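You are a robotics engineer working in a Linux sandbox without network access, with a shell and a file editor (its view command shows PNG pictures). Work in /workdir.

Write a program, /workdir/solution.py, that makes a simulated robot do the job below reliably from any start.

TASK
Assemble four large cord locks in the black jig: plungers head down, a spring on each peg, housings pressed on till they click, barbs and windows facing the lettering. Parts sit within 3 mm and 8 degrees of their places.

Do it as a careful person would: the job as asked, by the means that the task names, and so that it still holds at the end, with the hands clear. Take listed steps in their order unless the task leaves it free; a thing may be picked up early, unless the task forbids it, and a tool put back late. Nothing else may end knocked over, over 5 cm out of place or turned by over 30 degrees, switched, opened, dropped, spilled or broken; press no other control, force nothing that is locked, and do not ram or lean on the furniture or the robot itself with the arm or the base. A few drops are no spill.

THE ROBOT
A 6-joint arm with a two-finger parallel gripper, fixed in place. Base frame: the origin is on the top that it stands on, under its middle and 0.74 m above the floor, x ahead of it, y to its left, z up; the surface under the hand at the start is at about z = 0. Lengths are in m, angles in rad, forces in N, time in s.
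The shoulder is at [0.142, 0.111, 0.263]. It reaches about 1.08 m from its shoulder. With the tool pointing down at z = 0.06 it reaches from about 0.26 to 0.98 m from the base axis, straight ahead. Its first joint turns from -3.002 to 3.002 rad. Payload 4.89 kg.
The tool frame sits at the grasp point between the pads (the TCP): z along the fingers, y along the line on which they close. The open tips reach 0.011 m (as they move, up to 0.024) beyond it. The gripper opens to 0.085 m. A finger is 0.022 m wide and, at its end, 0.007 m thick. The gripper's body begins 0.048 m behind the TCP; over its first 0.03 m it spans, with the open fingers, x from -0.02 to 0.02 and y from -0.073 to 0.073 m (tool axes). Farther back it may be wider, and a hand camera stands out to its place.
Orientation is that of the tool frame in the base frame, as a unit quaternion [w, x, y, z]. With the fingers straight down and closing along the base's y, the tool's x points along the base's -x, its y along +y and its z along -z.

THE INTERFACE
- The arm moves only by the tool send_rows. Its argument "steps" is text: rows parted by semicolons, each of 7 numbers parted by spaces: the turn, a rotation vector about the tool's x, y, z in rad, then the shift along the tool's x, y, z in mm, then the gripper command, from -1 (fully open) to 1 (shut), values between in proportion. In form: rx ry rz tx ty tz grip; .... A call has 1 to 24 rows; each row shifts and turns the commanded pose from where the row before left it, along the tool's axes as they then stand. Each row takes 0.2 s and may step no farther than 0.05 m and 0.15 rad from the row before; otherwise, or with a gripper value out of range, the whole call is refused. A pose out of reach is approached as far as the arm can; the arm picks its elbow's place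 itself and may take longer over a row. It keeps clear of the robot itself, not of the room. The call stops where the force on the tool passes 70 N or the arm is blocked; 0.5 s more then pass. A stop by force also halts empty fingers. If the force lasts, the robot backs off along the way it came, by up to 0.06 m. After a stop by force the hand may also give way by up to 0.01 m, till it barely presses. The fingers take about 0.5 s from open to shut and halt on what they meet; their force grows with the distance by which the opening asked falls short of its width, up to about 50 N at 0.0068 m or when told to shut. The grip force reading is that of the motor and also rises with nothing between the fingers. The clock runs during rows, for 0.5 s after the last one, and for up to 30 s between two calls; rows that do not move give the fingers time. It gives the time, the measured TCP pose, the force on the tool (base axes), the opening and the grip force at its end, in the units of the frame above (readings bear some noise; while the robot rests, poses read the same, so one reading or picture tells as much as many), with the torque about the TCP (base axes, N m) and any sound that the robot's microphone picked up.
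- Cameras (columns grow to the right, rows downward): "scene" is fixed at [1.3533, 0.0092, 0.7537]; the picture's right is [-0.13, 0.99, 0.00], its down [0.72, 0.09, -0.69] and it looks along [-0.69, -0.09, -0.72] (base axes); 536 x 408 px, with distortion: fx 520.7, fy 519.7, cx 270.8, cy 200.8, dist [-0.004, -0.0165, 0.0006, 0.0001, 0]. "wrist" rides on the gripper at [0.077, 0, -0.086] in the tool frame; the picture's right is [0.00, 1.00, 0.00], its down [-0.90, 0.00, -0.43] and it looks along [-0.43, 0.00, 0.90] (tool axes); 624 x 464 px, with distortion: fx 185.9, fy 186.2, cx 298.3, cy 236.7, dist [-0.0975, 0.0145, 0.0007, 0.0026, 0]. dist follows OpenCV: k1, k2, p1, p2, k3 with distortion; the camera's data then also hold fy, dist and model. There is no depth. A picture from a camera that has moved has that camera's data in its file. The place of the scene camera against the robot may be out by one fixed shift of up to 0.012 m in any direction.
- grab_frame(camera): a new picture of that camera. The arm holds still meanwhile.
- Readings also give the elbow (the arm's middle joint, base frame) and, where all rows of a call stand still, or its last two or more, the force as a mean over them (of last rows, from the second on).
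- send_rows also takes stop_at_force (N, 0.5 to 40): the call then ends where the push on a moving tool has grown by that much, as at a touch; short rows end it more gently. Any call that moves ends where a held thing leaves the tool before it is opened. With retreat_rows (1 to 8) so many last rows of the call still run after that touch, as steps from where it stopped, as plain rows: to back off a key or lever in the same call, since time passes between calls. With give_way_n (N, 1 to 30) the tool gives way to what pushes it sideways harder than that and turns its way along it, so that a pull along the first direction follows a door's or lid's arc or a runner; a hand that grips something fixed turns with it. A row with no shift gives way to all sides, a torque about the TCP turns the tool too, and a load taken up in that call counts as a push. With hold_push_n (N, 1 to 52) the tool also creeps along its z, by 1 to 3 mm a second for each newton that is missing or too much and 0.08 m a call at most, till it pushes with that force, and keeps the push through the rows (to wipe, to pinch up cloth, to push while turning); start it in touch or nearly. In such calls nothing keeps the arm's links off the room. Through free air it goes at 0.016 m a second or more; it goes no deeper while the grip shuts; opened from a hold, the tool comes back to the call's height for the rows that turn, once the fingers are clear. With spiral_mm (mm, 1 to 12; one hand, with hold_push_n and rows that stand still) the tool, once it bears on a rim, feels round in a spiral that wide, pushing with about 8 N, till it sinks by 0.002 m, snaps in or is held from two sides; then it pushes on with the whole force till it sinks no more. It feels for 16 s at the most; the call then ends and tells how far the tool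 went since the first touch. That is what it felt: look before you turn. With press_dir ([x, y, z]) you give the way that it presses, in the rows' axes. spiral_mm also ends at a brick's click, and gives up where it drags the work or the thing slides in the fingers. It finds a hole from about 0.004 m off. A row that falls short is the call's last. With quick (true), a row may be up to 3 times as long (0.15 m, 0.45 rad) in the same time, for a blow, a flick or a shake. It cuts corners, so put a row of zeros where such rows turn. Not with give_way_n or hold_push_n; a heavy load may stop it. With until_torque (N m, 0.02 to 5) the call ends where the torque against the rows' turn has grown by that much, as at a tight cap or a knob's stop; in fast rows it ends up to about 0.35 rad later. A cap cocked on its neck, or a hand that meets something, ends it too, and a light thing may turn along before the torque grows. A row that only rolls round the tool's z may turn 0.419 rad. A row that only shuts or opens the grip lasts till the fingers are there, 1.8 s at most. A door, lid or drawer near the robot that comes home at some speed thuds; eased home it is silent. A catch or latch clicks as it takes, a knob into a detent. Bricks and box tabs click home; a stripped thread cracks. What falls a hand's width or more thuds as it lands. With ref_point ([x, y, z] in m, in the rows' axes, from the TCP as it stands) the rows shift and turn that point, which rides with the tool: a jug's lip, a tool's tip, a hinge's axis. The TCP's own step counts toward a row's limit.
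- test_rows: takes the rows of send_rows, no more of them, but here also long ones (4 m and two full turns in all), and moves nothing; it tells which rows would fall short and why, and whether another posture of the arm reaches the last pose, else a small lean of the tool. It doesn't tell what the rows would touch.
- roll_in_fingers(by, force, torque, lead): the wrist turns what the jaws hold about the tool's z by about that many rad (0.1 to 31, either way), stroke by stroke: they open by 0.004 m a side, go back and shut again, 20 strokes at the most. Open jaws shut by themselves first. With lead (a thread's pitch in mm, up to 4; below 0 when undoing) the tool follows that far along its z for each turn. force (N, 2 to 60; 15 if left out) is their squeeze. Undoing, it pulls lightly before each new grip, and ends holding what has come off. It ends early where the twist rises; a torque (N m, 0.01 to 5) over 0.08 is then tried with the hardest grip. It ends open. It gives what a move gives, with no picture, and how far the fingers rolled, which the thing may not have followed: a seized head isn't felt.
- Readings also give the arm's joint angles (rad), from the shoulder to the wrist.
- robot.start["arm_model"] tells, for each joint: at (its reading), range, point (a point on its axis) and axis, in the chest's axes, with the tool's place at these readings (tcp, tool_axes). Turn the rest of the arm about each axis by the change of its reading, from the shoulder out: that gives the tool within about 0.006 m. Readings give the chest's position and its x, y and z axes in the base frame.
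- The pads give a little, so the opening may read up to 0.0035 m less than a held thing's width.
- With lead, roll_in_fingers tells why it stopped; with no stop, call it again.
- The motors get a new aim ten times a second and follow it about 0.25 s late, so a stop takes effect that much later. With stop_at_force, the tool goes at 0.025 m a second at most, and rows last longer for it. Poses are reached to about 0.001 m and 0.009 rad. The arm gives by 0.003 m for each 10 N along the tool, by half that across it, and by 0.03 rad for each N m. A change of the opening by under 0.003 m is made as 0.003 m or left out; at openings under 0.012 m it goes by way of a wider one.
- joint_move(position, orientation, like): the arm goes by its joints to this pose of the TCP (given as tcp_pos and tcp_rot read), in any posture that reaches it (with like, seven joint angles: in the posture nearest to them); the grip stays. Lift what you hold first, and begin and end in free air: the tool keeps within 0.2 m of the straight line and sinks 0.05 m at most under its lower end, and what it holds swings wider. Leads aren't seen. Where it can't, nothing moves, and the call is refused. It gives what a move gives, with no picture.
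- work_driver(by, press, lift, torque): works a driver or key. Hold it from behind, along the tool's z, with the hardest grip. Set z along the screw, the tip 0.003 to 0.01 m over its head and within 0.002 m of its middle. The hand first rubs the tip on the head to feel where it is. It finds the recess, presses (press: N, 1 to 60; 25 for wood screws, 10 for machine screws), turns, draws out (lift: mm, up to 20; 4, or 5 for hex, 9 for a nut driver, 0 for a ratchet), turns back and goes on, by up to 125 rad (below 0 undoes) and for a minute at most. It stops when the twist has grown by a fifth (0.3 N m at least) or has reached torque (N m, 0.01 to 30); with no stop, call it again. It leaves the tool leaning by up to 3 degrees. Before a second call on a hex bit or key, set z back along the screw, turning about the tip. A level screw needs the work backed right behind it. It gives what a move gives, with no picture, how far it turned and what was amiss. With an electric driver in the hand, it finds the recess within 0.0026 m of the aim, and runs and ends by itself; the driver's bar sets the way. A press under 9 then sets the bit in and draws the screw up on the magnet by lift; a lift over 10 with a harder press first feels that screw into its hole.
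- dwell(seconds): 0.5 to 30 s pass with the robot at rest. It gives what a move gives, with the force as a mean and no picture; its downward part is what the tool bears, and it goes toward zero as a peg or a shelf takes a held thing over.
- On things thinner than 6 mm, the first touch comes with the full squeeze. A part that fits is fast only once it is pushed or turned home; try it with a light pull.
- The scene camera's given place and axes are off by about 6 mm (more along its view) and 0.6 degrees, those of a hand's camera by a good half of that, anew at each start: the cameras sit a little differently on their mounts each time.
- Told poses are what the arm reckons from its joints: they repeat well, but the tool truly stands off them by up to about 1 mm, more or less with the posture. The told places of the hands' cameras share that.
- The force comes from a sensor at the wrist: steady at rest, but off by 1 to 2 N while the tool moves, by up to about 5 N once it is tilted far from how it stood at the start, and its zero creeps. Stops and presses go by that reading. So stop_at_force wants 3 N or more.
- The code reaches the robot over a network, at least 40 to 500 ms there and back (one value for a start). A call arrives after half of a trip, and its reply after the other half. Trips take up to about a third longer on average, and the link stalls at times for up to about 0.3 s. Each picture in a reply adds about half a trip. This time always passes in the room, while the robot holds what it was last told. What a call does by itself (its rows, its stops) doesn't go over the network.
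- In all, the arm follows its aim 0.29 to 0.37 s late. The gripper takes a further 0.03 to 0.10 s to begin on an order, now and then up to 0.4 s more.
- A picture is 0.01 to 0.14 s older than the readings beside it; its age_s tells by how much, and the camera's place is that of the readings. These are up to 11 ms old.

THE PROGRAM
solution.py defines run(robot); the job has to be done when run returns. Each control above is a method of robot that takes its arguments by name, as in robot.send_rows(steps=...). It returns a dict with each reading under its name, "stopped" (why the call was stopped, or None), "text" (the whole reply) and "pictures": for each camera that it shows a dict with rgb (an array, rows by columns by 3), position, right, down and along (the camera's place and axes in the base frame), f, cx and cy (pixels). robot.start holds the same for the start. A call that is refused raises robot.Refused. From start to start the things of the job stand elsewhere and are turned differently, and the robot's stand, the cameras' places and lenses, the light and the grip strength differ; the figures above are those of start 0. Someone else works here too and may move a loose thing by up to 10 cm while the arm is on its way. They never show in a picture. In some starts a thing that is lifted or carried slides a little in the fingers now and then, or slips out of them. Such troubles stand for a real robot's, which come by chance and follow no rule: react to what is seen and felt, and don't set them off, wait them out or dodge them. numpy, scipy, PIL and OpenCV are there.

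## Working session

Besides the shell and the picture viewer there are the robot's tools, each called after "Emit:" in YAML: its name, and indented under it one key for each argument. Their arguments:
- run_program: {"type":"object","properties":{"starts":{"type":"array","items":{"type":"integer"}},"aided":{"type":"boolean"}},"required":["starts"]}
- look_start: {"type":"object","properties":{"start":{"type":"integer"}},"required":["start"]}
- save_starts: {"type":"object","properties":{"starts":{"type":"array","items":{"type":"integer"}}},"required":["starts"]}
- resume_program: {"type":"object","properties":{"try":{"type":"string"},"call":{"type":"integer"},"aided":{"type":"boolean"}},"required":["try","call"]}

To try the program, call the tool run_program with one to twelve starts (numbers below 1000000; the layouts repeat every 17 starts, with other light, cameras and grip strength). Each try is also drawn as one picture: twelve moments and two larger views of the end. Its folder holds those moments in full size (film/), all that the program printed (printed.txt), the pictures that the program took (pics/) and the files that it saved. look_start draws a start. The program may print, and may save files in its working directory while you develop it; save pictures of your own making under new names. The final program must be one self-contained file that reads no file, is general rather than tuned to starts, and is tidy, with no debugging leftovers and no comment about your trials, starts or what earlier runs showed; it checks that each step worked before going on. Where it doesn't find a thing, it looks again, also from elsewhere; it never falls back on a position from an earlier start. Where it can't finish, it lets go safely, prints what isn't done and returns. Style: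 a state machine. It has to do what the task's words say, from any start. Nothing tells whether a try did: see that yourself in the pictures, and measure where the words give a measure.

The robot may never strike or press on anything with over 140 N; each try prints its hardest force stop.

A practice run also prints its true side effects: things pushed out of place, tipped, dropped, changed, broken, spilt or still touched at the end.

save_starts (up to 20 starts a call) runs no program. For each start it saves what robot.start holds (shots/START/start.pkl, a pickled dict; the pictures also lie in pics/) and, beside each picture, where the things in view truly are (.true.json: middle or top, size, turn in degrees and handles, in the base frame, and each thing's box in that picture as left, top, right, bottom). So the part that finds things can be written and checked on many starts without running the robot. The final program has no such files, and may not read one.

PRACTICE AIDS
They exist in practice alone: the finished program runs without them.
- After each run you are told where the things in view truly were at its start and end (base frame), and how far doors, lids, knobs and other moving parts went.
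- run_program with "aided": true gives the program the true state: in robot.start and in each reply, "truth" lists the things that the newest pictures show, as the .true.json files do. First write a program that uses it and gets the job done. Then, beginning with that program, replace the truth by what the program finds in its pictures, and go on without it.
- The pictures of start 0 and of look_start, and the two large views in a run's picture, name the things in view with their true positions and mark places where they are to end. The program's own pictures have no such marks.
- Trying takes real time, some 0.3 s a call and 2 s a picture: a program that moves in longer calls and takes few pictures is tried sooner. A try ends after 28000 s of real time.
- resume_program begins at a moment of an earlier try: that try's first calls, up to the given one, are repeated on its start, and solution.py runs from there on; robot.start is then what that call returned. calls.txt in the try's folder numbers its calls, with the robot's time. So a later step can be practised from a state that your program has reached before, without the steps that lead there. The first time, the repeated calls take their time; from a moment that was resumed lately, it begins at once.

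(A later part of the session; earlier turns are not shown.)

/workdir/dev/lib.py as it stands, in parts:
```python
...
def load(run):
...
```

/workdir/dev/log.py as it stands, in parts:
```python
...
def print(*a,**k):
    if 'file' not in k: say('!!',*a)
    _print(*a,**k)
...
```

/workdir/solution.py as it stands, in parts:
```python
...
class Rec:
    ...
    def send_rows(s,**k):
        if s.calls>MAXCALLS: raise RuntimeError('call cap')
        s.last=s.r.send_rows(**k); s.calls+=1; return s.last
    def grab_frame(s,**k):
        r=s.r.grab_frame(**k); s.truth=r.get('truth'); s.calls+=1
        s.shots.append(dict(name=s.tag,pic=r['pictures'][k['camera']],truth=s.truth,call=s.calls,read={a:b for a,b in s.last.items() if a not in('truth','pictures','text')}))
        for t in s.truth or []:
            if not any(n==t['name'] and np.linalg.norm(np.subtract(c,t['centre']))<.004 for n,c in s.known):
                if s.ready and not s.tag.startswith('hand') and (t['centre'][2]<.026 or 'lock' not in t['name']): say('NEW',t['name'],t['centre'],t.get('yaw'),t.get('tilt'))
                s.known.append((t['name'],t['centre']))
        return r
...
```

```bash
cd /workdir && cat src/b_arm.py && cat dev/log.py && cat mk.sh
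```

```text
# ---------------------------------------------------------------- the arm

FULL_OPENING = 0.085
CAMERA_IN_TOOL = shift(0.077, 0.0, -0.086) @ turn(-EY * 0.4449) @ turn(EZ * np.pi / 2)


def tip_reach(opening):
    """How far the fingertips stand beyond the TCP: they swing forward as they close."""
    return np.interp(opening, [0.0, 0.02, 0.045, 0.06, 0.075, 0.085], [0.0243, 0.024, 0.0218, 0.019, 0.015, 0.0113])


def hand_boxes(tool, opening, margin=0.0):
    """The pads, the links behind them and the palm."""
    inner, tip = opening / 2, tip_reach(opening)
    spans = [((0.020, -0.040, -0.150), (0.040, -0.047))]
    for side in (1, -1):
        spans += [((0.011, side * inner, tip - 0.0375), (side * (inner + 0.007), tip)),
                  ((0.0135, side * (inner + 0.003), tip - 0.050), (side * (inner + 0.015), tip - 0.014)),
                  ((0.020, side * (inner / 2 + 0.005), -0.095), (side * (inner * 0.55 + 0.050), tip - 0.040))]
    boxes = [Box(tool, (-x, y0, z0), (x, y1, z1)) for (x, y0, z0), (y1, z1) in spans]
    for box in boxes:
        box.half += margin
    return boxes


@lru_cache
def hand_bulk(opening):
    """All that can touch something, the wrist and the camera included, as boxes in the tool frame and their corners."""
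    boxes = hand_boxes(np.eye(4), opening) + [Box(np.eye(4), (-0.0375, -0.045, -0.16), (0.0375, 0.045, -0.078)),
                                              Box(np.eye(4), (0.02, -0.03, -0.125), (0.10, 0.03, -0.075))]
    return boxes, np.concatenate([box.corners() for box in boxes])


def underside(tool, opening):
    """The height of the hand's lowest point."""
    return tool[2, 3] + (hand_bulk(opening)[1] @ tool[2, :3]).min()


class Linkage:
    """Where the arm's links stand for a tool pose, in its elbow-up posture."""
    UPPER_ARM, FOREARM, SIDE_STEP, WRIST_LINK, WRIST_ACROSS, HAND = 0.425, 0.392, 0.134, 0.1, 0.127, 0.242
    ROLL_LIMIT = 3.0

    def __init__(self, start):
        self.shoulder = np.add(start["chest position"], start["arm_model"]["point"][0])

    def _wrist(self, pose):
        centre = pose[:3, 3] - self.HAND * pose[:3, 2]
        out = centre - self.shoulder
        pan = np.arctan2(out[1], out[0]) - np.arcsin(min(1.0, self.SIDE_STEP / np.hypot(*out[:2])))
        side = np.array([-np.sin(pan), np.cos(pan), 0.0])
        return centre, side, unit(np.cross(pose[:3, 2], side))

    def roll(self, pose):
        """The last joint's angle."""
        link = self._wrist(pose)[2]
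        return np.arctan2(link @ pose[:3, 1], -link @ pose[:3, 0])

    def _joints(self, pose):
        centre, side, link = self._wrist(pose)
        knuckle = centre - self.WRIST_LINK * link
        wrist = knuckle - self.WRIST_ACROSS * side
        return centre, knuckle, wrist, side

    def spare_reach(self, pose):
        centre, knuckle, wrist, _ = self._joints(pose)
        span = np.linalg.norm(wrist - self.shoulder)
        inmost = min(np.hypot(*point[:2]) for point in (pose[:3, 3], centre, knuckle))
        return min(self.UPPER_ARM + self.FOREARM - span, span - 0.25, inmost - 0.26)

    def reaches(self, pose):
        return self.spare_reach(pose) > 6 * MM and abs(self.roll(pose)) < self.ROLL_LIMIT

    def spheres(self, pose):
        """Centres and radii of spheres that cover the wrist and the forearm."""
        centre, knuckle, wrist, side = self._joints(pose)
        out = wrist - self.shoulder
        span = np.linalg.norm(out)
        along = (self.UPPER_ARM ** 2 - self.FOREARM ** 2 + span ** 2) / (2 * span)
        rise = np.sqrt(max(self.UPPER_ARM ** 2 - along ** 2, 0.0))
        elbow = self.shoulder + along * out / span + rise * unit(np.cross(out, side))
        axis, link = pose[:3, 2], unit(centre - knuckle)
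        centres = [centre + 0.08 * axis, centre + 0.04 * axis, centre, centre - 0.03 * axis,
                   centre - 0.05 * link, knuckle, knuckle - 0.03 * link, knuckle - 0.06 * side,
                   wrist, wrist - 0.02 * side]
        centres += [wrist + share * (elbow - wrist) for share in (0.12, 0.24, 0.36, 0.5)]
        return np.array(centres), np.full(len(centres), 0.05)

    def path(self, start, end):
        """Poses along a straight line; the hand rolls the way that its last joint allows."""
        swing = np.cross(start[:3, 2], end[:3, 2])
        swing = unit(swing) * np.arctan2(np.linalg.norm(swing), start[:3, 2] @ end[:3, 2])
        travel = end[:3, 3] - start[:3, 3]
        first, last = self.roll(start), self.roll(end)
        pan = np.arccos(np.clip(self._wrist(start)[1] @ self._wrist(end)[1], -1, 1))
        turning = np.linalg.norm(swing) + abs(last - first) + pan
        count = int(max(np.linalg.norm(travel) / 0.04, turning / 0.13)) + 1
        poses = []
        for share in np.arange(1, count + 1) / count:
            pose = nudge(start, share * np.r_[travel, swing])
            poses.append(pose @ turn(EZ * (first + share * (last - first) - self.roll(pose))))
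        return poses


class Arm:
    """Moves the tool by rows, and keeps track of the pose that they command."""
    FREE_STRIDE, LOADED_STRIDE = 0.042, 0.016

    def __init__(self, robot):
        self.robot = robot
        self.linkage = Linkage(robot.start)
        self.reading = robot.start
        self.aim = self.pose
        self.opening = FULL_OPENING
        self.stride = self.FREE_STRIDE
        self.snaps = 0

    @property
    def pose(self):
        w, x, y, z = self.reading["tcp_rot"]
        return frame(Rotation.from_quat([x, y, z, w]).as_matrix(), self.reading["tcp_pos"])

    @property
    def width(self):
        return self.reading["gripper_width"]

    @property
    def force(self):
        return np.array(self.reading["contact_force"])

    @property
    def fell_short(self):
        return "out of reach" in self.reading["text"]

    def _send(self, poses, **options):
        grip = float(np.clip(1 - 2 * self.opening / FULL_OPENING, -1, 1))
        rows = []
        for before, after in zip([self.aim] + poses, poses):
            step = inverse(before) @ after
            rows.append(" ".join(f"{v:.5f}" for v in (*rotvec_of(step), *step[:3, 3] / MM, grip)))
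        self.reading = self.robot.send_rows(steps="; ".join(rows), **options)
        self.snaps += "snap" in str(self.reading.get("heard"))

    def follow(self, stops, **options):
        """Runs through the poses, with rows between those that lie far apart. False if something stopped the arm."""
        poses = []
        for before, after in zip([self.aim] + stops, stops):
            step = gap(before, after)
            count = int(max(np.linalg.norm(step[:3]) / self.stride, np.linalg.norm(step[3:]) / 0.135)) + 1
            poses += [nudge(before, step * (k + 1) / count) for k in range(count)]
        for first in range(0, len(poses), 24):
            batch = poses[first:first + 24]
            self._send(batch, **options)
            if self.reading["stopped"] or self.fell_short:
                self.aim = self.pose
                return False
            miss = gap(batch[-1], self.pose)
            size = max(np.linalg.norm(miss[:3]) / MM, np.linalg.norm(miss[3:]) / 0.012)
            self.aim = nudge(batch[-1], np.interp(size, (0.6, 1.6), (0.3, 1.0)) * miss)
        return True

    def move(self, *goals, rest=1):
        poses, start = [], self.aim
        for goal in goals:
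            poses += self.linkage.path(start, goal)
            start = goal
        return self.follow(poses + [start] * rest)

    def settle(self, goal):
        """Comes down on a pose, again if need be, till the tool stands close to it."""
        for _ in range(5):
            if not self.move(raised(goal, 4 * MM), goal, rest=2):
                return False
            if np.linalg.norm(gap(self.pose, goal)[:2]) < 0.35 * MM:
                break
        return True

    def feel(self, goal, force, stride=1 * MM):
        """Creeps straight to the goal, or up to the first touch. Gives the distance that was left."""
        start, step = self.aim, gap(self.aim, goal)
        length = np.linalg.norm(step[:3])
        count = int(length / stride) + 1
        if self.follow([nudge(start, step * (k + 1) / count) for k in range(count)], stop_at_force=force):
            return 0.0
        left = gap(self.pose, goal)[:3] @ unit(step[:3])
        self.aim = nudge(goal, -step * left / length)
        return max(left, 1e-6)

    def push(self, force):
        self._send([self.aim] * 12, hold_push_n=force)
        self.aim = self.pose

    def back_off(self, direction, distance):
        """Draws the hand straight back; the first stretch takes up what it was pressed in by."""
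        start = self.aim
        for stretch in (min(distance, 0.02), distance):
            self.move(nudge(start, np.r_[direction * stretch, 0, 0, 0]))

    def set_opening(self, opening):
        self.opening = opening
        self.follow([self.aim])

    def picture(self, camera="wrist"):
        return self.robot.grab_frame(camera=camera)["pictures"][camera]


def _wrap(cls,name,before=None,after=None):
    f=getattr(cls,name)
    def g(self,*a,**k):
        if before: before(self,*a,**k)
        r=f(self,*a,**k)
        if after: after(self,r,*a,**k)
        return r
    setattr(cls,name,g)
G={}
def say(*a): print('%4d %4.0f'%(G['R'].calls,G['R'].last['t']),*a,file=G['log'],flush=True)
def near(kind,p):
    T=[t for t in G['R'].truth or [] if t['name']=='large lock '+kind]
    if not T: return 'no truth'
    t=min(T,key=lambda t:np.linalg.norm(p-t['centre'])); return 'true %s y%d t%d d%s'%(np.round(np.array(t['centre'])*1000).astype(int),t['yaw'],t['tilt'],np.round((t['centre']-p)/MM,1))
def mid(shape,pose): return carry(pose,[0,0,.0016 if shape is PLUNGER else 0])
for n in [s.name.lower() for s in State]:
    _wrap(Job,n,before=lambda j,n=n:(setattr(G['R'],'tag','%s%d'%(n,G['R'].calls)),say('==',n,j.lock and j.bench.locks.index(j.lock),j.part and j.part.shape.name) if n not in('choose','inspect','check') else 0))
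_wrap(Job,'calibrate',after=lambda j,r:say('jig',show(j.bench.jig.pose),'mount',show(j.worker.mount.offset),[(p.shape.name[0],round(float(p.merit),2)) for p in j.bench.loose]))
_wrap(Job,'calibrate',after=lambda j,r:setattr(G['R'],'ready',True))
_wrap(Job,'survey',after=lambda j,r:say([(p.shape.name[0],round(float(p.merit),2),*np.round(p.place[:2]/MM).astype(int).tolist()) for p in j.bench.loose]))
_wrap(Scout,'inspect',after=lambda w,p,_:say('insp',p.shape.name,show(p.pose),'%.2f'%p.merit,'lead %.1f'%G.get('lead',0),'gr %.0f'%(p.ground/MM),near(p.shape.name,mid(p.shape,p.pose))) if p else say('insp NONE for',_.shape.name,show(_.pose),'%.2f'%_.merit))
_rm=read_marks
def read_marks(*a): G['lead']=_rm(*a); return G['lead']
_fp=fit_pose
def fit_pose(*a,**k): G['fit']=_fp(*a,**k); return G['fit']
def _gr(w,p,g):
    t=g.tool(p.pose); say('pick w%.1f o%.1f'%(g.width/MM,g.opening/MM),'tilt %.0f'%(slant(-t[:3,2])/DEG),'camz %.2f'%t[2,0],'held',show(g.held),'under %.1f'%(underside(t,g.width)/MM))
def _inhand(w,tag):
    if not G['R'].truth: return
    p,g=w.load; G['R'].tag='hand_'+tag; v=w.snap(); G['R'].shots[-1].update(held=g.held.copy(),kind=p.shape.name); pose=w.arm.pose@g.held
    say('  ',tag,'w %.1f'%(w.arm.width/MM),show(pose),near(p.shape.name,mid(p.shape,pose)))
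_wrap(Worker,'pick',before=_gr,after=lambda w,r,p,g:_inhand(w,'lifted'))
_wrap(Worker,'carry_to',after=lambda w,r,t:_inhand(w,'carried'))
_wrap(Worker,'still_there',after=lambda w,r,p:say('   there',r,'%.2f'%G['fit'].agreement,(G['fit'].place-p.place)/MM))
_wrap(Arm,'feel',after=lambda a,r,goal,*x,**k:say('   feel left %.1f'%(r/MM),'under %.1f'%(underside(a.pose,max(a.opening,round(a.width,3)))/MM),'xy',gap(goal,a.pose)[:2]/MM,'F',a.force,a.reading.get('heard') or '') if r else 0)
_wrap(Arm,'push',after=lambda a,r,f:say('   push',f,'under %.1f'%(underside(a.pose,0)/MM),a.force,a.reading.get('heard')))
_wrap(Arm,'follow',after=lambda a,r,*x,**k:say('   STOP',a.reading['stopped'],[l for l in a.reading['text'].split('\n') if 'reach' in l],'w %.1f'%(a.width/MM),a.reading.get('heard')) if not r and ('stop_at_force' not in k or 'force on the tool chang' not in str(a.reading['stopped'])) else (say('   heard',a.reading['heard']) if a.reading.get('heard') else 0))
_wrap(Worker,'sits_well',after=lambda w,r,p,seat:say('seated',p.shape.name,r,show(inverse(seat)@p.pose),'%.2f'%G['fit'].agreement,'lead %.1f'%G['lead'],near(p.shape.name,mid(p.shape,p.pose))))
_print=print
def print(*a,**k):
    if 'file' not in k: say('!!',*a)
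    _print(*a,**k)
def run(robot):
    R=G['R']=Rec(robot); G['log']=open('log.txt','w'); job=Job(R); job.MOST_SETBACKS=SETBACKS; t=time.process_time()
    try: job.run()
    finally:
        b=job.bench; print('clicked',sum(l.clicked for l in b.locks),'setbacks',job.setbacks,'cpu %d'%(time.process_time()-t))
        print('calls',R.calls,'pics',len(R.shots),'t %d'%R.last['t']); R.save(mount=job.worker.mount.offset,jig=b.jig and b.jig.pose,area=job.worker.area,walls=[(w.pose,w.half) for w in b.walls],start={k:v for k,v in robot.start.items() if k!='pictures'})
SETBACKS=8
#!/bin/bash
cd /workdir; if [ "$1" = final ]; then cat src/*.py > solution.py; else cat src/*.py dev/rec.py dev/log.py $1 > solution.py; fi; python -c "import solution" && wc -l solution.py
```

```bash
cd /workdir && grep -h -A3 "== press" runs/035_start*/log.txt runs/029_start*/log.txt | grep -E "push" | cut -c1-120 | head -90; cat dev/rec.py; ls runs/035_start1053/film runs/035_start1053/pics | head -40
```

```text
 390  830    push 20 under 49.5 [-4.4 -0.2 18.8] snap
 463  984    push 20 under 49.7 [-3.3  0.2 20.1] snap
 531 1124    push 20 under 49.7 [-3.1  0.5 21.4] snap
 600 1267    push 20 under 49.7 [-3.8  0.4 19.7] snap
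 356  683    push 20 under 50.6 [-2.1 -3.5 20.9] None
 357  686    push 32 under 49.4 [-5.2 -5.9 31.2] snap
 460  893    push 20 under 49.5 [-2.4 -3.7 21.2] snap
 465  901 NEW push rod [0.965, 0.98, 0.025] -135.0 0
 538 1041    push 20 under 49.9 [-2.5 -2.9 18.8] snap
 607 1176    push 20 under 50.6 [-1.9 -1.6 20.2] None
 608 1179    push 32 under 49.3 [-4.3 -4.1 31.9] snap
 414  782    push 20 under 49.8 [-4.7  1.  20.6] snap
 486  922    push 20 under 49.8 [-4.6  1.7 21.8] snap
 570 1088    push 20 under 49.7 [-1.1  0.4 19.8] snap
 705 1368    push 20 under 50.9 [-3.5  1.5 19.4] None
 706 1371    push 32 under 49.4 [-6.5  2.  32.7] snap
 403  823    push 20 under 49.9 [-3.6 -3.  19.7] snap
 408  831 NEW push rod [0.965, 0.979, 0.025] -135.0 0
 479  976    push 20 under 49.8 [-3.9 -4.2 18.9] snap
 550 1121    push 20 under 50.7 [-3.3 -3.2 19.7] None
 551 1125    push 32 under 49.8 [-7.3 -5.2 32.1] snap
 665 1379    push 20 under 50.9 [-1.3 -1.9 18.1] None
 666 1383    push 32 under 49.9 [-4.1 -3.7 32.7] snap
 441  880    push 20 under 51.4 [-3.5 -0.4 20.7] None
 442  884    push 32 under 50.0 [-6.7  0.9 31.7] snap
 511 1023    push 20 under 49.8 [-1.1  1.1 19.9] snap
 581 1168    push 20 under 50.3 [-3.3  1.2 19.8] snap
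 659 1326    push 20 under 51.3 [-1.2  1.  19.9] None
 660 1330    push 32 under 50.0 [-1.9  2.6 31.7] snap
 383  796    push 20 under 50.7 [-5.3  0.5 19.5] snap
 498 1044    push 20 under 51.4 [-3.   1.8 21.1] None
 499 1047    push 32 under 50.4 [-6.4  1.4 31.9] snap
 598 1256    push 20 under 50.5 [-4.5  0.  21. ] snap
 665 1396    push 20 under 51.6 [-1.8  0.6 20. ] None
 666 1399    push 32 under 50.5 [-5.3  1.3 30.9] snap
 513  987    push 20 under 51.3 [-4.   0.6 19.2] snap
 582 1122    push 20 under 51.4 [-2.3  1.  20.2] None
 583 1125    push 32 under 50.5 [-3.8  1.8 32.5] snap
 652 1254    push 20 under 50.6 [-3.7  0.1 19.6] snap
 721 1388    push 20 under 51.2 [-1.7 -0.5 20.9] None
 722 1391    push 32 under 50.3 [-5.3  0.3 32.8] snap
 422  776    push 20 under 51.0 [-4.8  0.6 20.1] None
 423  779    push 32 under 50.0 [-7.2  0.8 32.4] snap
 495  910    push 20 under 50.7 [-3.9  0.5 19.8] None
 496  913    push 32 under 49.6 [-6.5  1.3 32.7] snap
 601 1119    push 20 under 51.1 [-3.9  0.3 18.9] None
 602 1122    push 32 under 49.7 [-7.5  1.5 32.4] snap
 684 1277    push 20 under 49.8 [-2.7  0.5 19.5] snap
 698 1501    push 20 under 49.9 [-0.3  0.  18.2] snap
 703 1508 NEW push rod [1.375, -0.14, 0.025] -180.0 0
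 770 1639    push 20 under 50.1 [-2.6  1.  20.3] snap
 874 1846    push 20 under 49.8 [-2.6  0.6 20.1] snap
 975 2060    push 20 under 50.7 [-2.2  0.6 18.9] None
 976 2064    push 32 under 49.8 [-5.8  2.5 32.7] snap
 418  795    push 20 under 49.8 [-4.1 -2.9 18.7] snap
 496  940    push 20 under 49.8 [-5.2 -3.7 19.7] snap
 567 1080    push 20 under 50.4 [-5.6 -3.2 21.6] snap
 572 1088 NEW push rod [0.965, 0.98, 0.025] -135.0 0
 635 1207    push 20 under 50.7 [-4.1 -2.6 21.1] None
 636 1210    push 32 under 49.6 [-6.5 -4.3 31.1] snap
 372  806    push 20 under 50.1 [-4.3  0.1 19.1] snap
 465 1021    push 20 under 49.9 [-4.8 -0.4 18.6] snap
 565 1242    push 20 under 50.7 [-3.1  0.5 19.8] None
 566 1246    push 32 under 49.7 [-7.   1.7 34.4] snap
 636 1396    push 20 under 49.9 [-4.4  0.7 20. ] snap
 391  773    push 20 under 49.8 [-4.6  1.2 19.3] snap
 499  996    push 20 under 49.7 [-2.8  0.7 19.9] snap
 504 1003 NEW push rod [1.325, -0.19, 0.025] -180.0 0
 605 1207    push 20 under 49.7 [-4.   1.1 21.6] snap
 675 1344    push 20 under 50.3 [-3.3  1.8 19.7] snap


# ---- development recorder
import pickle, time, warnings; warnings.simplefilter("ignore")
np.set_printoptions(precision=2,suppress=True,linewidth=170)
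def show(p): return '[%s | %s]'%(' '.join('%.1f'%v for v in p[:3,3]/MM),' '.join('%.1f'%v for v in Rotation.from_matrix(p[:3,:3]).as_euler('ZYX',degrees=True)))
MAXCALLS=1400
class Rec:
    def __init__(s,robot):
        s.r=robot; s.start=robot.start; s.Refused=robot.Refused; s.shots=[]; s.tag=''; s.last=robot.start; s.truth=robot.start.get('truth'); s.calls=0; s.known=[]; s.ready=False
    def send_rows(s,**k):
        if s.calls>MAXCALLS: raise RuntimeError('call cap')
        s.last=s.r.send_rows(**k); s.calls+=1; return s.last
    def grab_frame(s,**k):
        r=s.r.grab_frame(**k); s.truth=r.get('truth'); s.calls+=1
        s.shots.append(dict(name=s.tag,pic=r['pictures'][k['camera']],truth=s.truth,call=s.calls,read={a:b for a,b in s.last.items() if a not in('truth','pictures','text')}))
        for t in s.truth or []:
            if not any(n==t['name'] and np.linalg.norm(np.subtract(c,t['centre']))<.004 for n,c in s.known):
                if s.ready and not s.tag.startswith('hand') and (t['centre'][2]<.026 or 'lock' not in t['name']): say('NEW',t['name'],t['centre'],t.get('yaw'),t.get('tilt'))
                s.known.append((t['name'],t['centre']))
        return r
    def __getattr__(s,n): return getattr(s.r,n)
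    def save(s,**extra): pickle.dump(dict(shots=s.shots,**extra),open('data.pkl','wb'))
runs/035_start1053/film:
00_0s.png
01_29s.png
02_79s.png
03_170s.png
04_241s.png
05_345s.png
06_479s.png
07_662s.png
08_861s.png
09_1066s.png
10_1248s.png
11_1407s.png

runs/035_start1053/pics:
000_scene.json
000_scene.png
000_wrist.json
000_wrist.png
002_wrist.json
002_wrist.png
003_scene.json
003_scene.png
005_wrist.json
005_wrist.png
006_scene.json
006_scene.png
008_wrist.json
008_wrist.png
009_scene.json
009_scene.png
011_wrist.json
011_wrist.png
014_wrist.json
014_wrist.png
016_wrist.json
016_wrist.png
019_wrist.json
019_wrist.png
022_wrist.json
```

View /workdir/runs/035_start1053/film.png

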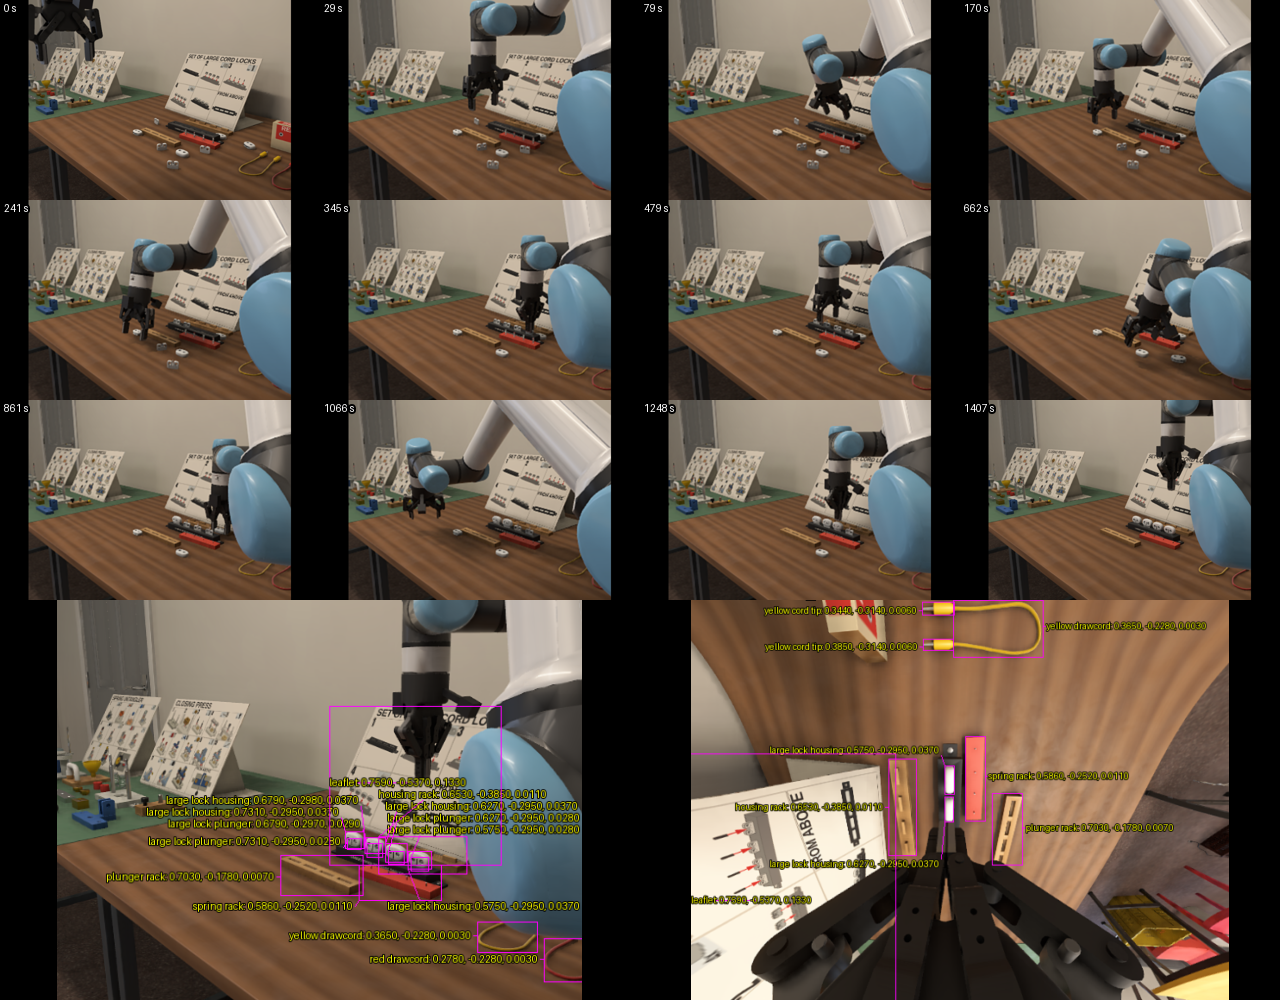

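```bash
cd /workdir && cat > /tmp/t.py <<'E'
import pickle,numpy as np
d=pickle.load(open('runs/035_start1053/data.pkl','rb'))
last=None
for s in d['shots']:
    T=[(t['name'][11:],t['centre'],t.get('yaw'),t.get('tilt')) for t in s['truth'] or [] if 'lock' in t['name'] and abs(t['centre'][0]-.679)<.01 and abs(t['centre'][1]+.296)<.01]
    if T and T!=last: print(s['call'],s['name'],T); last=T
print(s['truth'][0])
E
python /tmp/t.py; grep -n "1 plunger\|1 spring" -A12 runs/035_start1053/log.txt | cut -c1-200 | head -70; sed -n 476,502p runs/035_start1053/calls.txt | cut -c1-260
```

```text
95 hand_carried [('plunger', [0.678, -0.296, 0.047], -180.0, 0)]
103 check100 [('plunger', [0.679, -0.295, 0.028], -180.0, 0)]
214 hand_carried [('plunger', [0.679, -0.295, 0.028], -180.0, 0), ('spring', [0.68, -0.295, 0.061], 90.0, 0)]
230 inspect227 [('plunger', [0.679, -0.295, 0.028], -180.0, 0), ('spring', [0.679, -0.295, 0.039], 90.0, 0)]
475 hand_carried [('plunger', [0.679, -0.295, 0.028], -180.0, 0), ('spring', [0.679, -0.295, 0.039], 90.0, 0), ('housing', [0.679, -0.294, 0.073], -180.0, 0)]
485 check482 [('plunger', [0.679, -0.295, 0.028], -180.0, 0), ('spring', [0.679, -0.295, 0.039], 100.0, 0), ('housing', [0.679, -0.296, 0.038], -180.0, 0)]
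504 inspect501 [('plunger', [0.679, -0.297, 0.029], -180.0, 9), ('spring', [0.679, -0.298, 0.039], 98.0, 9), ('housing', [0.679, -0.298, 0.037], -180.0, 9)]
{'name': 'large lock plunger', 'centre': [0.731, -0.295, 0.028], 'size': [0.032, 0.006, 0.025], 'yaw': -180.0, 'tilt': 0, 'foot_top_z': [0.016, 0.041]}
15:  82  183 == fit 1 plunger
16-  82  183 pick w6.5 o18.5 tilt 0 camz 0.00 held [0.0 0.0 27.5 | 0.0 0.0 180.0] under 14.1
17-  86  196    there True 0.89 [-0.01 -0.37  0.01]
18-  92  207    lifted w 6.5 [519.9 -201.7 29.8 | 19.2 0.1 0.4] true [ 519 -201   33] y19 t0 d[-0.9  0.7  1.6]
19-  95  215    carried w 6.5 [678.6 -296.2 45.1 | -179.8 -0.2 0.1] true [ 678 -296   47] y-180 t0 d[-0.6  0.2  0.3]
20- 107  236 seated plunger True [-0.2 -0.3 0.2 | 0.1 0.1 -0.6] 0.71 lead 2.7 true [ 679 -295   28] y-180 t0 d[-0.4  0.2 -0.5]
21- 113  248 insp plunger [625.7 -118.8 10.8 | 60.4 0.0 0.0] 0.81 lead 2.3 gr 0 true [ 625 -119   12] y61 t0 d[-0.7 -0.2 -0.4]
22- 113  248 == fit 2 plunger
23- 113  248 pick w6.5 o18.5 tilt 0 camz 0.00 held [0.0 0.0 27.5 | 0.0 0.0 180.0] under 14.1
24- 117  258    there True 0.82 [ 0.01 -0.24  0.01]
25- 122  268    lifted w 6.5 [625.2 -118.8 30.3 | 60.6 0.1 -0.1] true [ 625 -118   32] y61 t0 d[-0.2  0.8  0.1]
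26- 125  276    carried w 6.5 [627.5 -295.0 44.4 | 180.0 0.0 -0.1] true [ 627 -295   46] y-180 t0 d[-0.5  0.  -0. ]
27- 137  297 seated plunger True [-0.4 -0.2 0.2 | 0.2 0.0 -1.2] 0.75 lead 2.9 true [ 627 -295   28] y-179 t0 d[-0.6  0.5 -0.6]
--
44: 205  430 == fit 1 spring
45- 205  430 pick w4.3 o16.3 tilt 0 camz 0.00 held [0.0 0.0 25.2 | 180.0 0.0 180.0] under 24.0
46- 212  446    lifted w 4.8 [567.4 -253.8 43.4 | 93.0 0.3 0.2] true [ 567 -253   43] y-177 t1 d[-0.4  0.8 -0.4]
47- 214  451    carried w 4.8 [679.7 -295.3 62.0 | 0.5 0.0 0.0] true [ 680 -295   61] y90 t0 d[ 0.3  0.3 -1. ]
48- 217  459    feel left 3.2 under 41.1 xy [-0.44  0.17] F [-0.3  0.3  1.5] 
49- 225  473    feel left 4.8 under 48.3 xy [ 0.28 -0.43] F [-0.6 -0.1  1.4] 
50- 227  475 seated spring True [0.0 0.0 0.0 | 180.0 0.0 0.0] 0.81 lead 2.6 true [ 680 -295   61] y90 t0 d[ 0.6  0.2 22.5]
51- 234  485 insp spring [605.7 -251.5 23.0 | 93.1 0.0 0.0] 0.90 lead 2.6 gr 14 true [ 605 -251   23] y-177 t0 d[-0.7  0.5  0. ]
52- 234  485 == fit 2 spring
53- 234  485 pick w4.3 o16.3 tilt 0 camz 0.00 held [0.0 0.0 25.2 | 180.0 0.0 180.0] under 24.0
54- 241  500    lifted w 4.8 [605.9 -251.4 42.7 | 93.2 -0.1 -0.1] true [ 605 -251   42] y-177 t1 d[-0.9  0.4 -0.7]
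55- 243  506    carried w 4.8 [626.8 -296.2 62.0 | 0.5 0.2 0.1] true [ 627 -296   62] y90 t1 d[ 0.2  0.2 -0. ]
56- 245  512    feel left 2.8 under 41.1 xy [-0.1  -0.42] F [-0.4 -0.3  1.1] 
476 1001.5 s send_rows
477 1003.2 s send_rows
478 1004.8 s send_rows
479 1010.7 s send_rows
480 1012.0 s send_rows
481 1013.3 s send_rows
482 1014.7 s send_rows
483 1016.2 s send_rows
484 1018.6 s send_rows
485 1019.0 s grab_frame
486 1021.5 s send_rows
487 1021.8 s grab_frame
488 1024.3 s send_rows
489 1024.6 s grab_frame
490 1026.5 s send_rows
491 1029.0 s send_rows
492 1030.7 s send_rows
493 1032.5 s send_rows
494 1034.2 s send_rows
495 1035.8 s send_rows
496 1037.5 s send_rows
497 1040.8 s send_rows
498 1044.0 s send_rows
499 1047.4 s send_rows
500 1048.6 s send_rows
501 1049.9 s send_rows
502 1051.7 s send_rows
```

```bash
cd /workdir
cat > dev/x_lean.py <<'E'
def run(robot):
    def tell(tag):
        r=robot.grab_frame(camera='scene')
        print(tag,[(t['name'][11:],t['centre'],t.get('tilt')) for t in r['truth'] if 'lock' in t['name'] and abs(t['centre'][0]-.679)<.01 and abs(t['centre'][1]+.296)<.01])
    print(robot.start['tcp_pos'],robot.start['tcp_rot'],robot.start['contact_force'])
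    tell('pressed')
    for k in range(7):
        r=robot.send_rows(steps='0 0 0 0 0 -1 1; 0 0 0 0 0 -1 1')
        print(r['tcp_pos'],r['contact_force']); tell(k)
E
cp dev/x_lean.py solution.py; cat dev/x_spring.py | head -40; cat src/h_look.py
```

```text
def run(robot):
    R=G['R']=Rec(robot); G['log']=open('log.txt','w'); job=Job(R); w=job.worker; b=job.bench; arm=job.arm
    job.find_jig(); job.calibrate()
    all_=SPRING.grips; rng=np.random.default_rng(1); res={}
    def lay(p,gr):
        for _ in range(30):
            t=on_table(*b.spots[rng.choice(np.argsort(apart(b.spots,b.jig.place+np.array([-.1,.17,0])))[:25])][:2],rng.uniform(-3.1,3.1))
            for rest in SPRING.flat():
                tool=gr.tool(t@rest)
                if stands_clear(tool,gr.width,-1.3*MM) and all(b.room(raised(tool,h),gr.width+12*MM,b.cloud(p))>.01 for h in(0,.05,.09)) and abs(arm.linkage.roll(tool))<2:
                    return w.set_down(t@rest)
        raise Setback('no lay')
    p=None
    for n in range(36):
        try:
            if p is None:
                p=w.inspect([q for q in b.loose if q.shape is SPRING and b.on_pin(q)][0]); SPRING.grips=all_
                gr,t=b.plan_set_down(p,SPRING.flat(),0); w.pick(p,gr); lay(p,gr)
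            T=[t for t in (w.snap() and R.truth) if t['name']=='large lock spring' and t['centre'][2]<.012]
            if T: p.pose[:2,3]=min(T,key=lambda t:apart(p.place,np.array(t['centre'])))['centre'][:2]
            if p not in b.loose: b.loose.append(p)
            p=w.inspect(p)
            if p is None or p.upright: p=None; continue
            z,pitch,op,low=VAR[n%len(VAR)]
            base=p.pose; opts=[]
            for tw,side,sg,ac in product((np.eye(4),turn(EY*np.pi)),(1,-1),(1,-1),(1,-1)):
                p.pose=base@tw
                pt=carry(inverse(p.pose),carry(p.pose,(0,0,z*MM))-EZ*1.8*MM)/MM
                g=grasp_at(p,grip(EY,4.3,pt,[.01],0),side,sg*pitch*DEG,ac*10.99*MM,.01*MM); g.opening=op*MM; t=g.tool(p.pose)
                if underside(t,g.width)>.3*MM and slant(-g.tool(np.eye(4))[:3,2])<75*DEG and b.room(t,g.opening,b.surroundings(p))>2*MM and arm.linkage.reaches(raised(t,.08)): opts.append((abs(arm.linkage.roll(t)),g,p.pose))
            if not opts: say('noopt'); p.pose=base; continue
            _,gr,p.pose=min(opts,key=lambda o:o[0]); tool=gr.tool(p.pose)
            hover=nudge(tool,np.r_[gr.away*.035,0,0,0]); arm.set_opening(gr.opening); w.travel(hover); arm.settle(hover); arm.feel(tool,4,stride=2*MM)
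            arm.feel(raised(tool,-2.9*MM),3); ex=underside(arm.pose,gr.opening); f0=arm.force
            if not low: arm.settle(raised(tool,ex))
            elif low==2: arm.aim=arm.pose; arm.opening=gr.opening; arm._send([arm.aim]*4,hold_push_n=3,press_dir=list(-arm.pose[2,:3])); 
            u=underside(arm.pose,gr.opening); f1=arm.force
            R.tag='before%d'%n; w.snap(); T=min([t for t in R.truth if t['name']=='large lock spring'],key=lambda t:apart(p.place,np.array(t['centre'])))
            loc=carry(inverse(arm.pose),T['centre'])/MM
            arm.set_opening(0.0); wd=arm.width; f2=arm.force; st=arm.reading['stopped']; R.tag='after%d'%n; w.snap()
# ---------------------------------------------------------------- going about and looking

SAME_PLACE = 0.022


class Setback(Exception):
    """A step did not work as planned."""


class Scout:
    """Takes the hand across the table and keeps the bench up to date with what its camera shows."""

    def __init__(self, robot):
        self.arm = Arm(robot)
        self.bench = Bench(self.arm.linkage)
        self.mount = Mount()
        self.area = np.eye(4)
        self.lowest = 0.13
        self.fixtures, self.fixed_bulk = 0.0, False
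        self.thorough = False

    def way_to(self, goal, overhang=0.0):
        """Waypoints to the goal, by way of the jig if need be; None if there is no free way."""
        start, opening = self.arm.aim, max(self.arm.opening, round(self.arm.width, 3))
        middle = tool_pose(carry(self.area, (-0.08, 0, 0.2)), heading(self.area))
        for stations in ([start, goal], [start, middle, goal]):
            legs = [self.bench.route(*leg, opening, overhang) for leg in zip(stations, stations[1:])]
            if all(legs):
                return sum(legs, [])
        return None

    def travel(self, goal, overhang=0.0):
        stops = self.way_to(goal, overhang)
        if not stops:
            raise Setback("no free way")
        self.go(stops)
        if self.arm.fell_short:
            raise Setback("out of reach")

    def go(self, stops):
        """Runs through the waypoints. Where the arm bumps into something, that place is shunned from then on."""
        if not self.arm.move(*stops, rest=2) and not self.arm.fell_short:
            if "left the tool" in self.arm.reading["stopped"]:
                raise Setback("the part has slipped from the fingers")
            self.bench.bumps.append(self.arm.pose[:3, 3])
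            raise Setback("stopped on the way")

    def snap(self):
        return View(self.arm.picture(), self.mount, self.arm.width)

    def look(self, target, sight, yaw):
        """A list with the view of the target from the end of the sight vector; empty if the camera cannot get there."""
        tool = self.bench.viewpoint(target, target + sight, yaw, self.lowest)
        if self.arm.opening != FULL_OPENING:
            self.arm.set_opening(FULL_OPENING)
        stops = tool is not None and self.way_to(tool)
        if not stops:
            return []
        self.go(stops)
        return [self.snap()]

    def look_in_area(self, target, sight, yaw):
        return self.look(carry(self.area, target), self.area[:3, :3] @ sight, heading(self.area) + yaw * DEG)

    def handy_yaw(self, pose):
        """That direction along a thing in which the wrist is least wound up."""
        yaws = heading(pose), heading(pose) + np.pi
        return min(yaws, key=lambda yaw: abs(self.arm.linkage.roll(tool_pose(pose[:3, 3], yaw))))

    def seek_jig(self):
        """Steps towards the likeliest place, looking anew with both cameras after each step. True once the jig is found."""
        arm, views, ruled_out = self.arm, [], []
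        arm.move(raised(arm.aim, max(0.0, 0.32 - arm.aim[2, 3])))
        for _ in range(12):
            views.append(self.snap())
            guess = guess_jig([View(arm.picture("scene")), *views], ruled_out)
            way = (guess - arm.aim)[:3, 3] * (1, 1, 0)
            try:
                if np.linalg.norm(way) < 0.2 and len(views) > 1:
                    self.spot_jig(guess)
                    return True
                self.travel(shift(*way * 0.17 / max(np.linalg.norm(way), 0.17)) @ arm.aim)
            except Setback:
                ruled_out.append(guess[:3, 3])
        return False

    def spot_jig(self, guess):
        """Looks down on a guess from high up, and finds the jig there and the leaflet behind it."""
        self.lowest, views = 0.29, []
        for _ in range(2):
            self.area = on_table(*guess[:2, 3], self.handy_yaw(guess))
            views += [view for x in (-0.06, 0.08) for view in self.look_in_area((x, 0, 0), (-0.1, 0, 0.40), 0)]
            score, guess = find_bars(JIG, Plan(self.area, (-0.25, -0.2), (0.25, 0.2), 2 * MM), views, np.arange(0, 180, 2) * DEG)[0]
            if score < 0.5:
                raise Setback("the jig is not there")
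            if apart(guess[:3, 3], self.area[:3, 3]) < 0.05 and abs(guess[:3, 0] @ self.area[:3, 1]) < 0.25:
                break
        self.area = on_table(*guess[:2, 3], self.handy_yaw(guess))
        self.bench.jig = Thing(JIG, self.area)
        self.bench.walls = find_leaflet(Plan(self.area, (-0.5, -0.4), (0.5, 0.4), 3 * MM), views, guess[:3, 3])

    def overview(self, wide):
        """Views that cover the table around the jig."""
        self.lowest, views = 0.125, []
        stations = (-0.38, -0.2, 0.0, 0.2, 0.38) if wide else (-0.29, -0.1, 0.09, 0.28)
        rows = (-0.27, -0.08, 0.08, 0.27) if wide else (-0.17, 0.0, 0.17)
        for index, x in enumerate(stations):
            for y in rows[::(-1) ** index]:
                if all(wall.distance(carry(self.area, (0, y, 0))) > 0.05 and wall.distance(carry(self.area, (0, y, 0.24))) > 0.13
                       for wall in self.bench.walls):
                    views += self.look_in_area((x, y, 0), (0, 0, 0.235), 0 if x < 0.15 else 150)
        return views

    def lock_views(self, locks):
        """Views of these locks, from high enough to clear what may lie on them."""
        self.lowest = 0.065
        return [view for lock in locks for view in self.views_around(self.bench.seat(lock, PLUNGER), PLUNGER.looks[0], 0.14)]

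    def table_plan(self, pitch):
        return Plan(self.area, (-0.48, -0.39), (0.48, 0.39), pitch)

    def map_obstacles(self, views):
        """Finds the racks, the clutter and the free spots; from then on the hand may come low."""
        bench, plan = self.bench, self.table_plan(3 * MM)
        bench.racks = find_racks(plan, views, bench.jig.boxes())
        bench.clutter, bare, bulky = find_clutter(plan, views, bench.blocks, bench.walls, self.fixed_bulk)
        bench.bulk_map = plan, (ndimage.distance_transform_edt(~bulky) * plan.pitch).astype(np.float32)
        spots = plan.points[::7, ::7][~plan.grown(~bare, 0.035)[::7, ::7]]
        spots = spots[bench.bulk_distance(spots) > 0.08]
        bench.spots = spots[[bench.linkage.spare_reach(tool_pose(spot + EZ * 0.1, 0)) > 0.05 for spot in spots]]
        self.lowest = 0.034

    def map_table(self, views):
        """Finds the obstacles and the loose parts; stray springs are sought only if some are missing."""
        bench = self.bench
        self.map_obstacles(views)
        bench.loose = [Thing(SPRING, pin, merit=0.9) for pin in bench.pins() if not pin_is_bare(pin[:3, 3], views)]
        self.note_parts(find_parts(self.table_plan(3 * MM), views, bench, self.thorough) + bench.fitted)
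        if sum(part.shape is SPRING for part in bench.loose + bench.fitted) < len(SLOTS):
            self.note_parts(find_springs(self.table_plan(2 * MM), views, bench, 8, self.fixtures))

    def note_fixtures(self, views):
        """Remembers the bulky things, and what looks like a spring and is none, such as screws and writing."""
        self.fixed_bulk = self.bench.bulk_map[1] == 0
        self.fixtures = cv2.dilate(steel_map(self.table_plan(2 * MM), views, self.bench)[0], disc(2))

    def note_parts(self, parts):
        """Adds parts to the bench; what was taken for clutter at their places is explained by them."""
        bench = self.bench
        for part in parts:
            clear = cKDTree(part.points()[:, :2]).query(bench.clutter[:, :2], distance_upper_bound=0.02)[0] > 9 * MM
            bench.clutter = bench.clutter[clear | (bench.clutter[:, 2] > 0.0125)]
        bench.loose += [part for part in parts if part not in bench.fitted]

    def calibrate_on(self, views, reaches):
        """Fits the camera's place, together with the jig and the parts that rest level on the table."""
        bench = self.bench
        parts = [part for part in bench.loose if part.shape is not SPRING and part.merit > 0.62 and part.off_level() < 2.5 * MM]
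        things = [[JIG, on_table(*bench.jig.place[:2], heading(bench.jig.pose)), spread_of(10, 0.2, 0.05, 5)]]
        things += [[part.shape, part.levelled(), spread_of(3, 0.2, 1, 5)] for part in parts]
        calibrate(self.mount, things, views, reaches)
        for thing, (_, pose, _) in zip([bench.jig, *parts], things):
            thing.pose = pose
        bench.jig.pose = on_table(*bench.jig.place[:2], heading(bench.jig.pose))

    def jig_views(self):
        """Close views of the jig from all around."""
        stances = [((0.06, 0, 0.02), (0.03, 0, 0.12), 150), ((0, 0, 0.02), (0, 0, 0.14), 90), ((0, 0, 0.012), (0, -0.09, 0.11), 90),
                   ((0.05, 0, 0.02), (-0.04, 0, 0.12), 0), ((-0.06, 0, 0.02), (-0.03, 0, 0.12), 0),
                   ((0, 0, 0.012), (0, 0.09, 0.11), -90), ((0, 0, 0.02), (0, 0, 0.14), -90)]
        return [view for stance in stances for view in self.look_in_area(*stance)]

    def views_around(self, pose, leans, distance=0.105):
        """Views of a place from directions that lean so many degrees along and across the thing there."""
        yaw = self.handy_yaw(pose)
        sights = [turn(EZ * yaw)[:3, :3] @ (np.tan(along * DEG), np.tan(across * DEG), 1) for along, across in leans]
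        return [view for sight in sights for view in self.look(pose[:3, 3], sight * distance, yaw)]

    def rescan(self, centre, views, thorough):
        """Finds the white parts at a place anew, and those beside it as far as they are plain to see."""
        bench = self.bench
        found = find_parts(Plan(on_table(*centre[:2], 0), (-0.075, -0.075), (0.075, 0.075), 2 * MM), views, bench, thorough)
        found = [part for part in found if apart(part.place, centre) < (0.055 if part.merit > SURE else SAME_PLACE)]
        bench.loose = [part for part in bench.loose if part.shape is SPRING
                       or apart(part.place, centre) > (SAME_PLACE if part.merit > LIKELY else 0.045)
                       and all(apart(part.place, other.place) > 0.012 for other in found)]
        self.note_parts(found)
        return found

    def inspect(self, part):
        """Looks closely where a part was seen. Gives what is there now, or None."""
        if part.shape is not SPRING:
            seen = self.inspect_white(part)
        else:
            self.bench.loose.remove(part)
            seen = self.inspect_pin(part) if self.bench.on_pin(part) else self.inspect_stray(part)
        if seen:
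            seen.ground = self.bench.ground_under(seen)
            if seen.upright:
                seen.pose = on_table(*seen.place[:2], heading(seen.pose), seen.place[2])
            elif seen.shape is not SPRING and seen.off_level() < 1.2 * MM:
                seen.pose = seen.levelled()
        return seen

    def inspect_white(self, part):
        """Adds views till the part is found and its sides are told apart."""
        views, seen = [], None
        for leans in part.shape.looks:
            views += self.views_around(part.pose, leans)
            seen = nearest(self.rescan(part.place, views, self.thorough or len(views) > 3), part.place, LIKELY)
            if seen:
                part = seen
                if read_marks(seen, views, self.bench.boxes()) > 1.2 or seen.shape is PLUNGER and not seen.upright:
                    break
        return seen

    def inspect_pin(self, spring):
        """Measures the rack again, and with it the pin that the spring stands on."""
        bench, rack = self.bench, self.bench.spring_rack
        views = self.views_around(spring.pose @ turn(EZ * np.pi / 2), SPRING.looks[0], distance=0.12)
        seen = fit_block(SPRING_RACK, rack.pose, views)
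        if seen.agreement < 0.35 or apart(seen.place, rack.place) > 6 * MM:
            raise Setback("the spring rack is not where it was")
        moved = on_table(*seen.place[:2], heading(seen.pose)) @ inverse(rack.pose)
        for thing in [spring, rack, *(part for part in bench.loose if part.shape is SPRING and bench.on_pin(part))]:
            thing.pose = moved @ thing.pose
        if pin_is_bare(spring.place, views):
            return None
        bench.loose.append(spring)
        return spring

    def inspect_stray(self, spring):
        views, plan = [], Plan(on_table(*spring.place[:2], 0), (-0.025, -0.025), (0.025, 0.025), 1 * MM)
        for leans in SPRING.looks:
            views += self.views_around(spring.pose @ turn(EZ * np.pi / 2), leans, distance=0.09)
            seen = nearest(find_springs(plan, views, self.bench, 3), spring.place, 0.42)
            if seen:
                self.note_parts([seen])
                return seen
        return None


def nearest(parts, place, least_merit):
    """The well-seen part at or close to a place, if there is one."""
    parts = [part for part in parts if part.merit > least_merit and apart(part.place, place) < SAME_PLACE]
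    return min(parts, key=lambda part: apart(part.place, place), default=None)
```

Emit:
resume_program:
  try: "035_start1053"
  call: 499
  aided: true

```text
start 1053: the program ran to its end; ended at 1060 s after 15 calls; force stops 0; side effects: big housing is still touched; picture: runs/036_start1053/film.png
truly, at the start (base frame, m): large lock plunger middle [0.829, -0.278, 0.012], turned -13.0 degrees; large lock spring middle [0.643, -0.249, 0.023], turned -177.0 degrees; large lock plunger middle [0.516, -0.059, 0.012], turned -146.0 degrees; large lock plunger middle [0.519, -0.201, 0.012], turned 19.0 degrees; large lock spring middle [0.567, -0.253, 0.023], turned -177.0 degrees; large lock plunger middle [0.625, -0.119, 0.012], turned 61.0 degrees; large lock spring middle [0.529, -0.255, 0.023], turned -177.0 degrees; large lock housing middle [0.447, -0.337, 0.007], turned -26.0 degrees; large lock housing middle [0.789, -0.148, 0.007], turned -5.0 degrees; large lock housing middle [0.559, -0.336, 0.007], turned -178.0 degrees; large lock housing middle [0.555, -0.137, 0.007], turned 179.0 degrees
truly, at the end (base frame, m): large lock plunger middle [0.731, -0.295, 0.028], turned -180.0 degrees; large lock spring middle [0.575, -0.295, 0.039], turned 90.0 degrees; large lock plunger middle [0.575, -0.295, 0.028], turned -180.0 degrees; large lock spring middle [0.627, -0.295, 0.039], turned 90.0 degrees; large lock plunger middle [0.679, -0.296, 0.028], turned -180.0 degrees; large lock plunger middle [0.627, -0.295, 0.028], turned -180.0 degrees; large lock housing middle [0.731, -0.295, 0.037], turned -180.0 degrees; large lock housing middle [0.789, -0.148, 0.007], turned -5.0 degrees; large lock housing middle [0.679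, -0.296, 0.037], turned -180.0 degrees; large lock housing middle [0.555, -0.137, 0.007], turned 179.0 degrees; housing rack middle [0.653, -0.385, 0.011], turned 180.0 degrees; spring rack middle [0.586, -0.252, 0.011], turned -177.0 degrees; plunger rack middle [0.703, -0.178, 0.007], turned 179.0 degrees; leaflet middle [0.759, -0.537, 0.133], turned 174.0 degrees; yellow drawcord middle [0.365, -0.228, 0.003]; red drawcord middle [0.278, -0.228, 0.003]
[0.6806, -0.2974, 0.0745] [0.0, -0.001, 1.0, -0.003] [-6.4, 1.4, 31.9]
pressed [('plunger', [0.679, -0.296, 0.028], 3), ('spring', [0.68, -0.296, 0.038], 3), ('housing', [0.68, -0.296, 0.036], 3)]
[0.6805, -0.2977, 0.0745] [-6.3, 1.0, 28.5]
0 [('plunger', [0.679, -0.296, 0.028], 4), ('spring', [0.68, -0.297, 0.038], 4), ('housing', [0.68, -0.297, 0.036], 4)]
[0.6804, -0.2971, 0.0746] [-3.3, 2.1, 25.2]
1 [('plunger', [0.679, -0.296, 0.028], 4), ('spring', [0.68, -0.297, 0.038], 4), ('housing', [0.679, -0.297, 0.036], 4)]
[0.6805, -0.2969, 0.0746] [-3.2, 0.4, 20.9]
2 [('plunger', [0.679, -0.296, 0.028], 3), ('spring', [0.68, -0.296, 0.038], 3), ('housing', [0.679, -0.296, 0.036], 3)]
[0.6805, -0.297, 0.0747] [-2.8, 0.6, 17.0]
3 [('plunger', [0.679, -0.296, 0.028], 4), ('spring', [0.68, -0.297, 0.038], 4), ('housing', [0.679, -0.297, 0.036], 4)]
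[0.6804, -0.2971, 0.0748] [-1.9, 0.2, 12.8]
4 [('plunger', [0.679, -0.296, 0.028], 4), ('spring', [0.679, -0.297, 0.038], 4), ('housing', [0.679, -0.297, 0.037], 4)]
[0.6801, -0.2969, 0.075] [-1.1, 0.5, 8.3]
5 [('plunger', [0.679, -0.296, 0.028], 4), ('spring', [0.679, -0.297, 0.039], 4), ('housing', [0.679, -0.297, 0.037], 4)]
[0.6796, -0.2962, 0.0752] [0.3, 0.2, 4.8]
6 [('plunger', [0.679, -0.296, 0.028], 3), ('spring', [0.679, -0.296, 0.039], 3), ('housing', [0.679, -0.296, 0.037], 3)]
```

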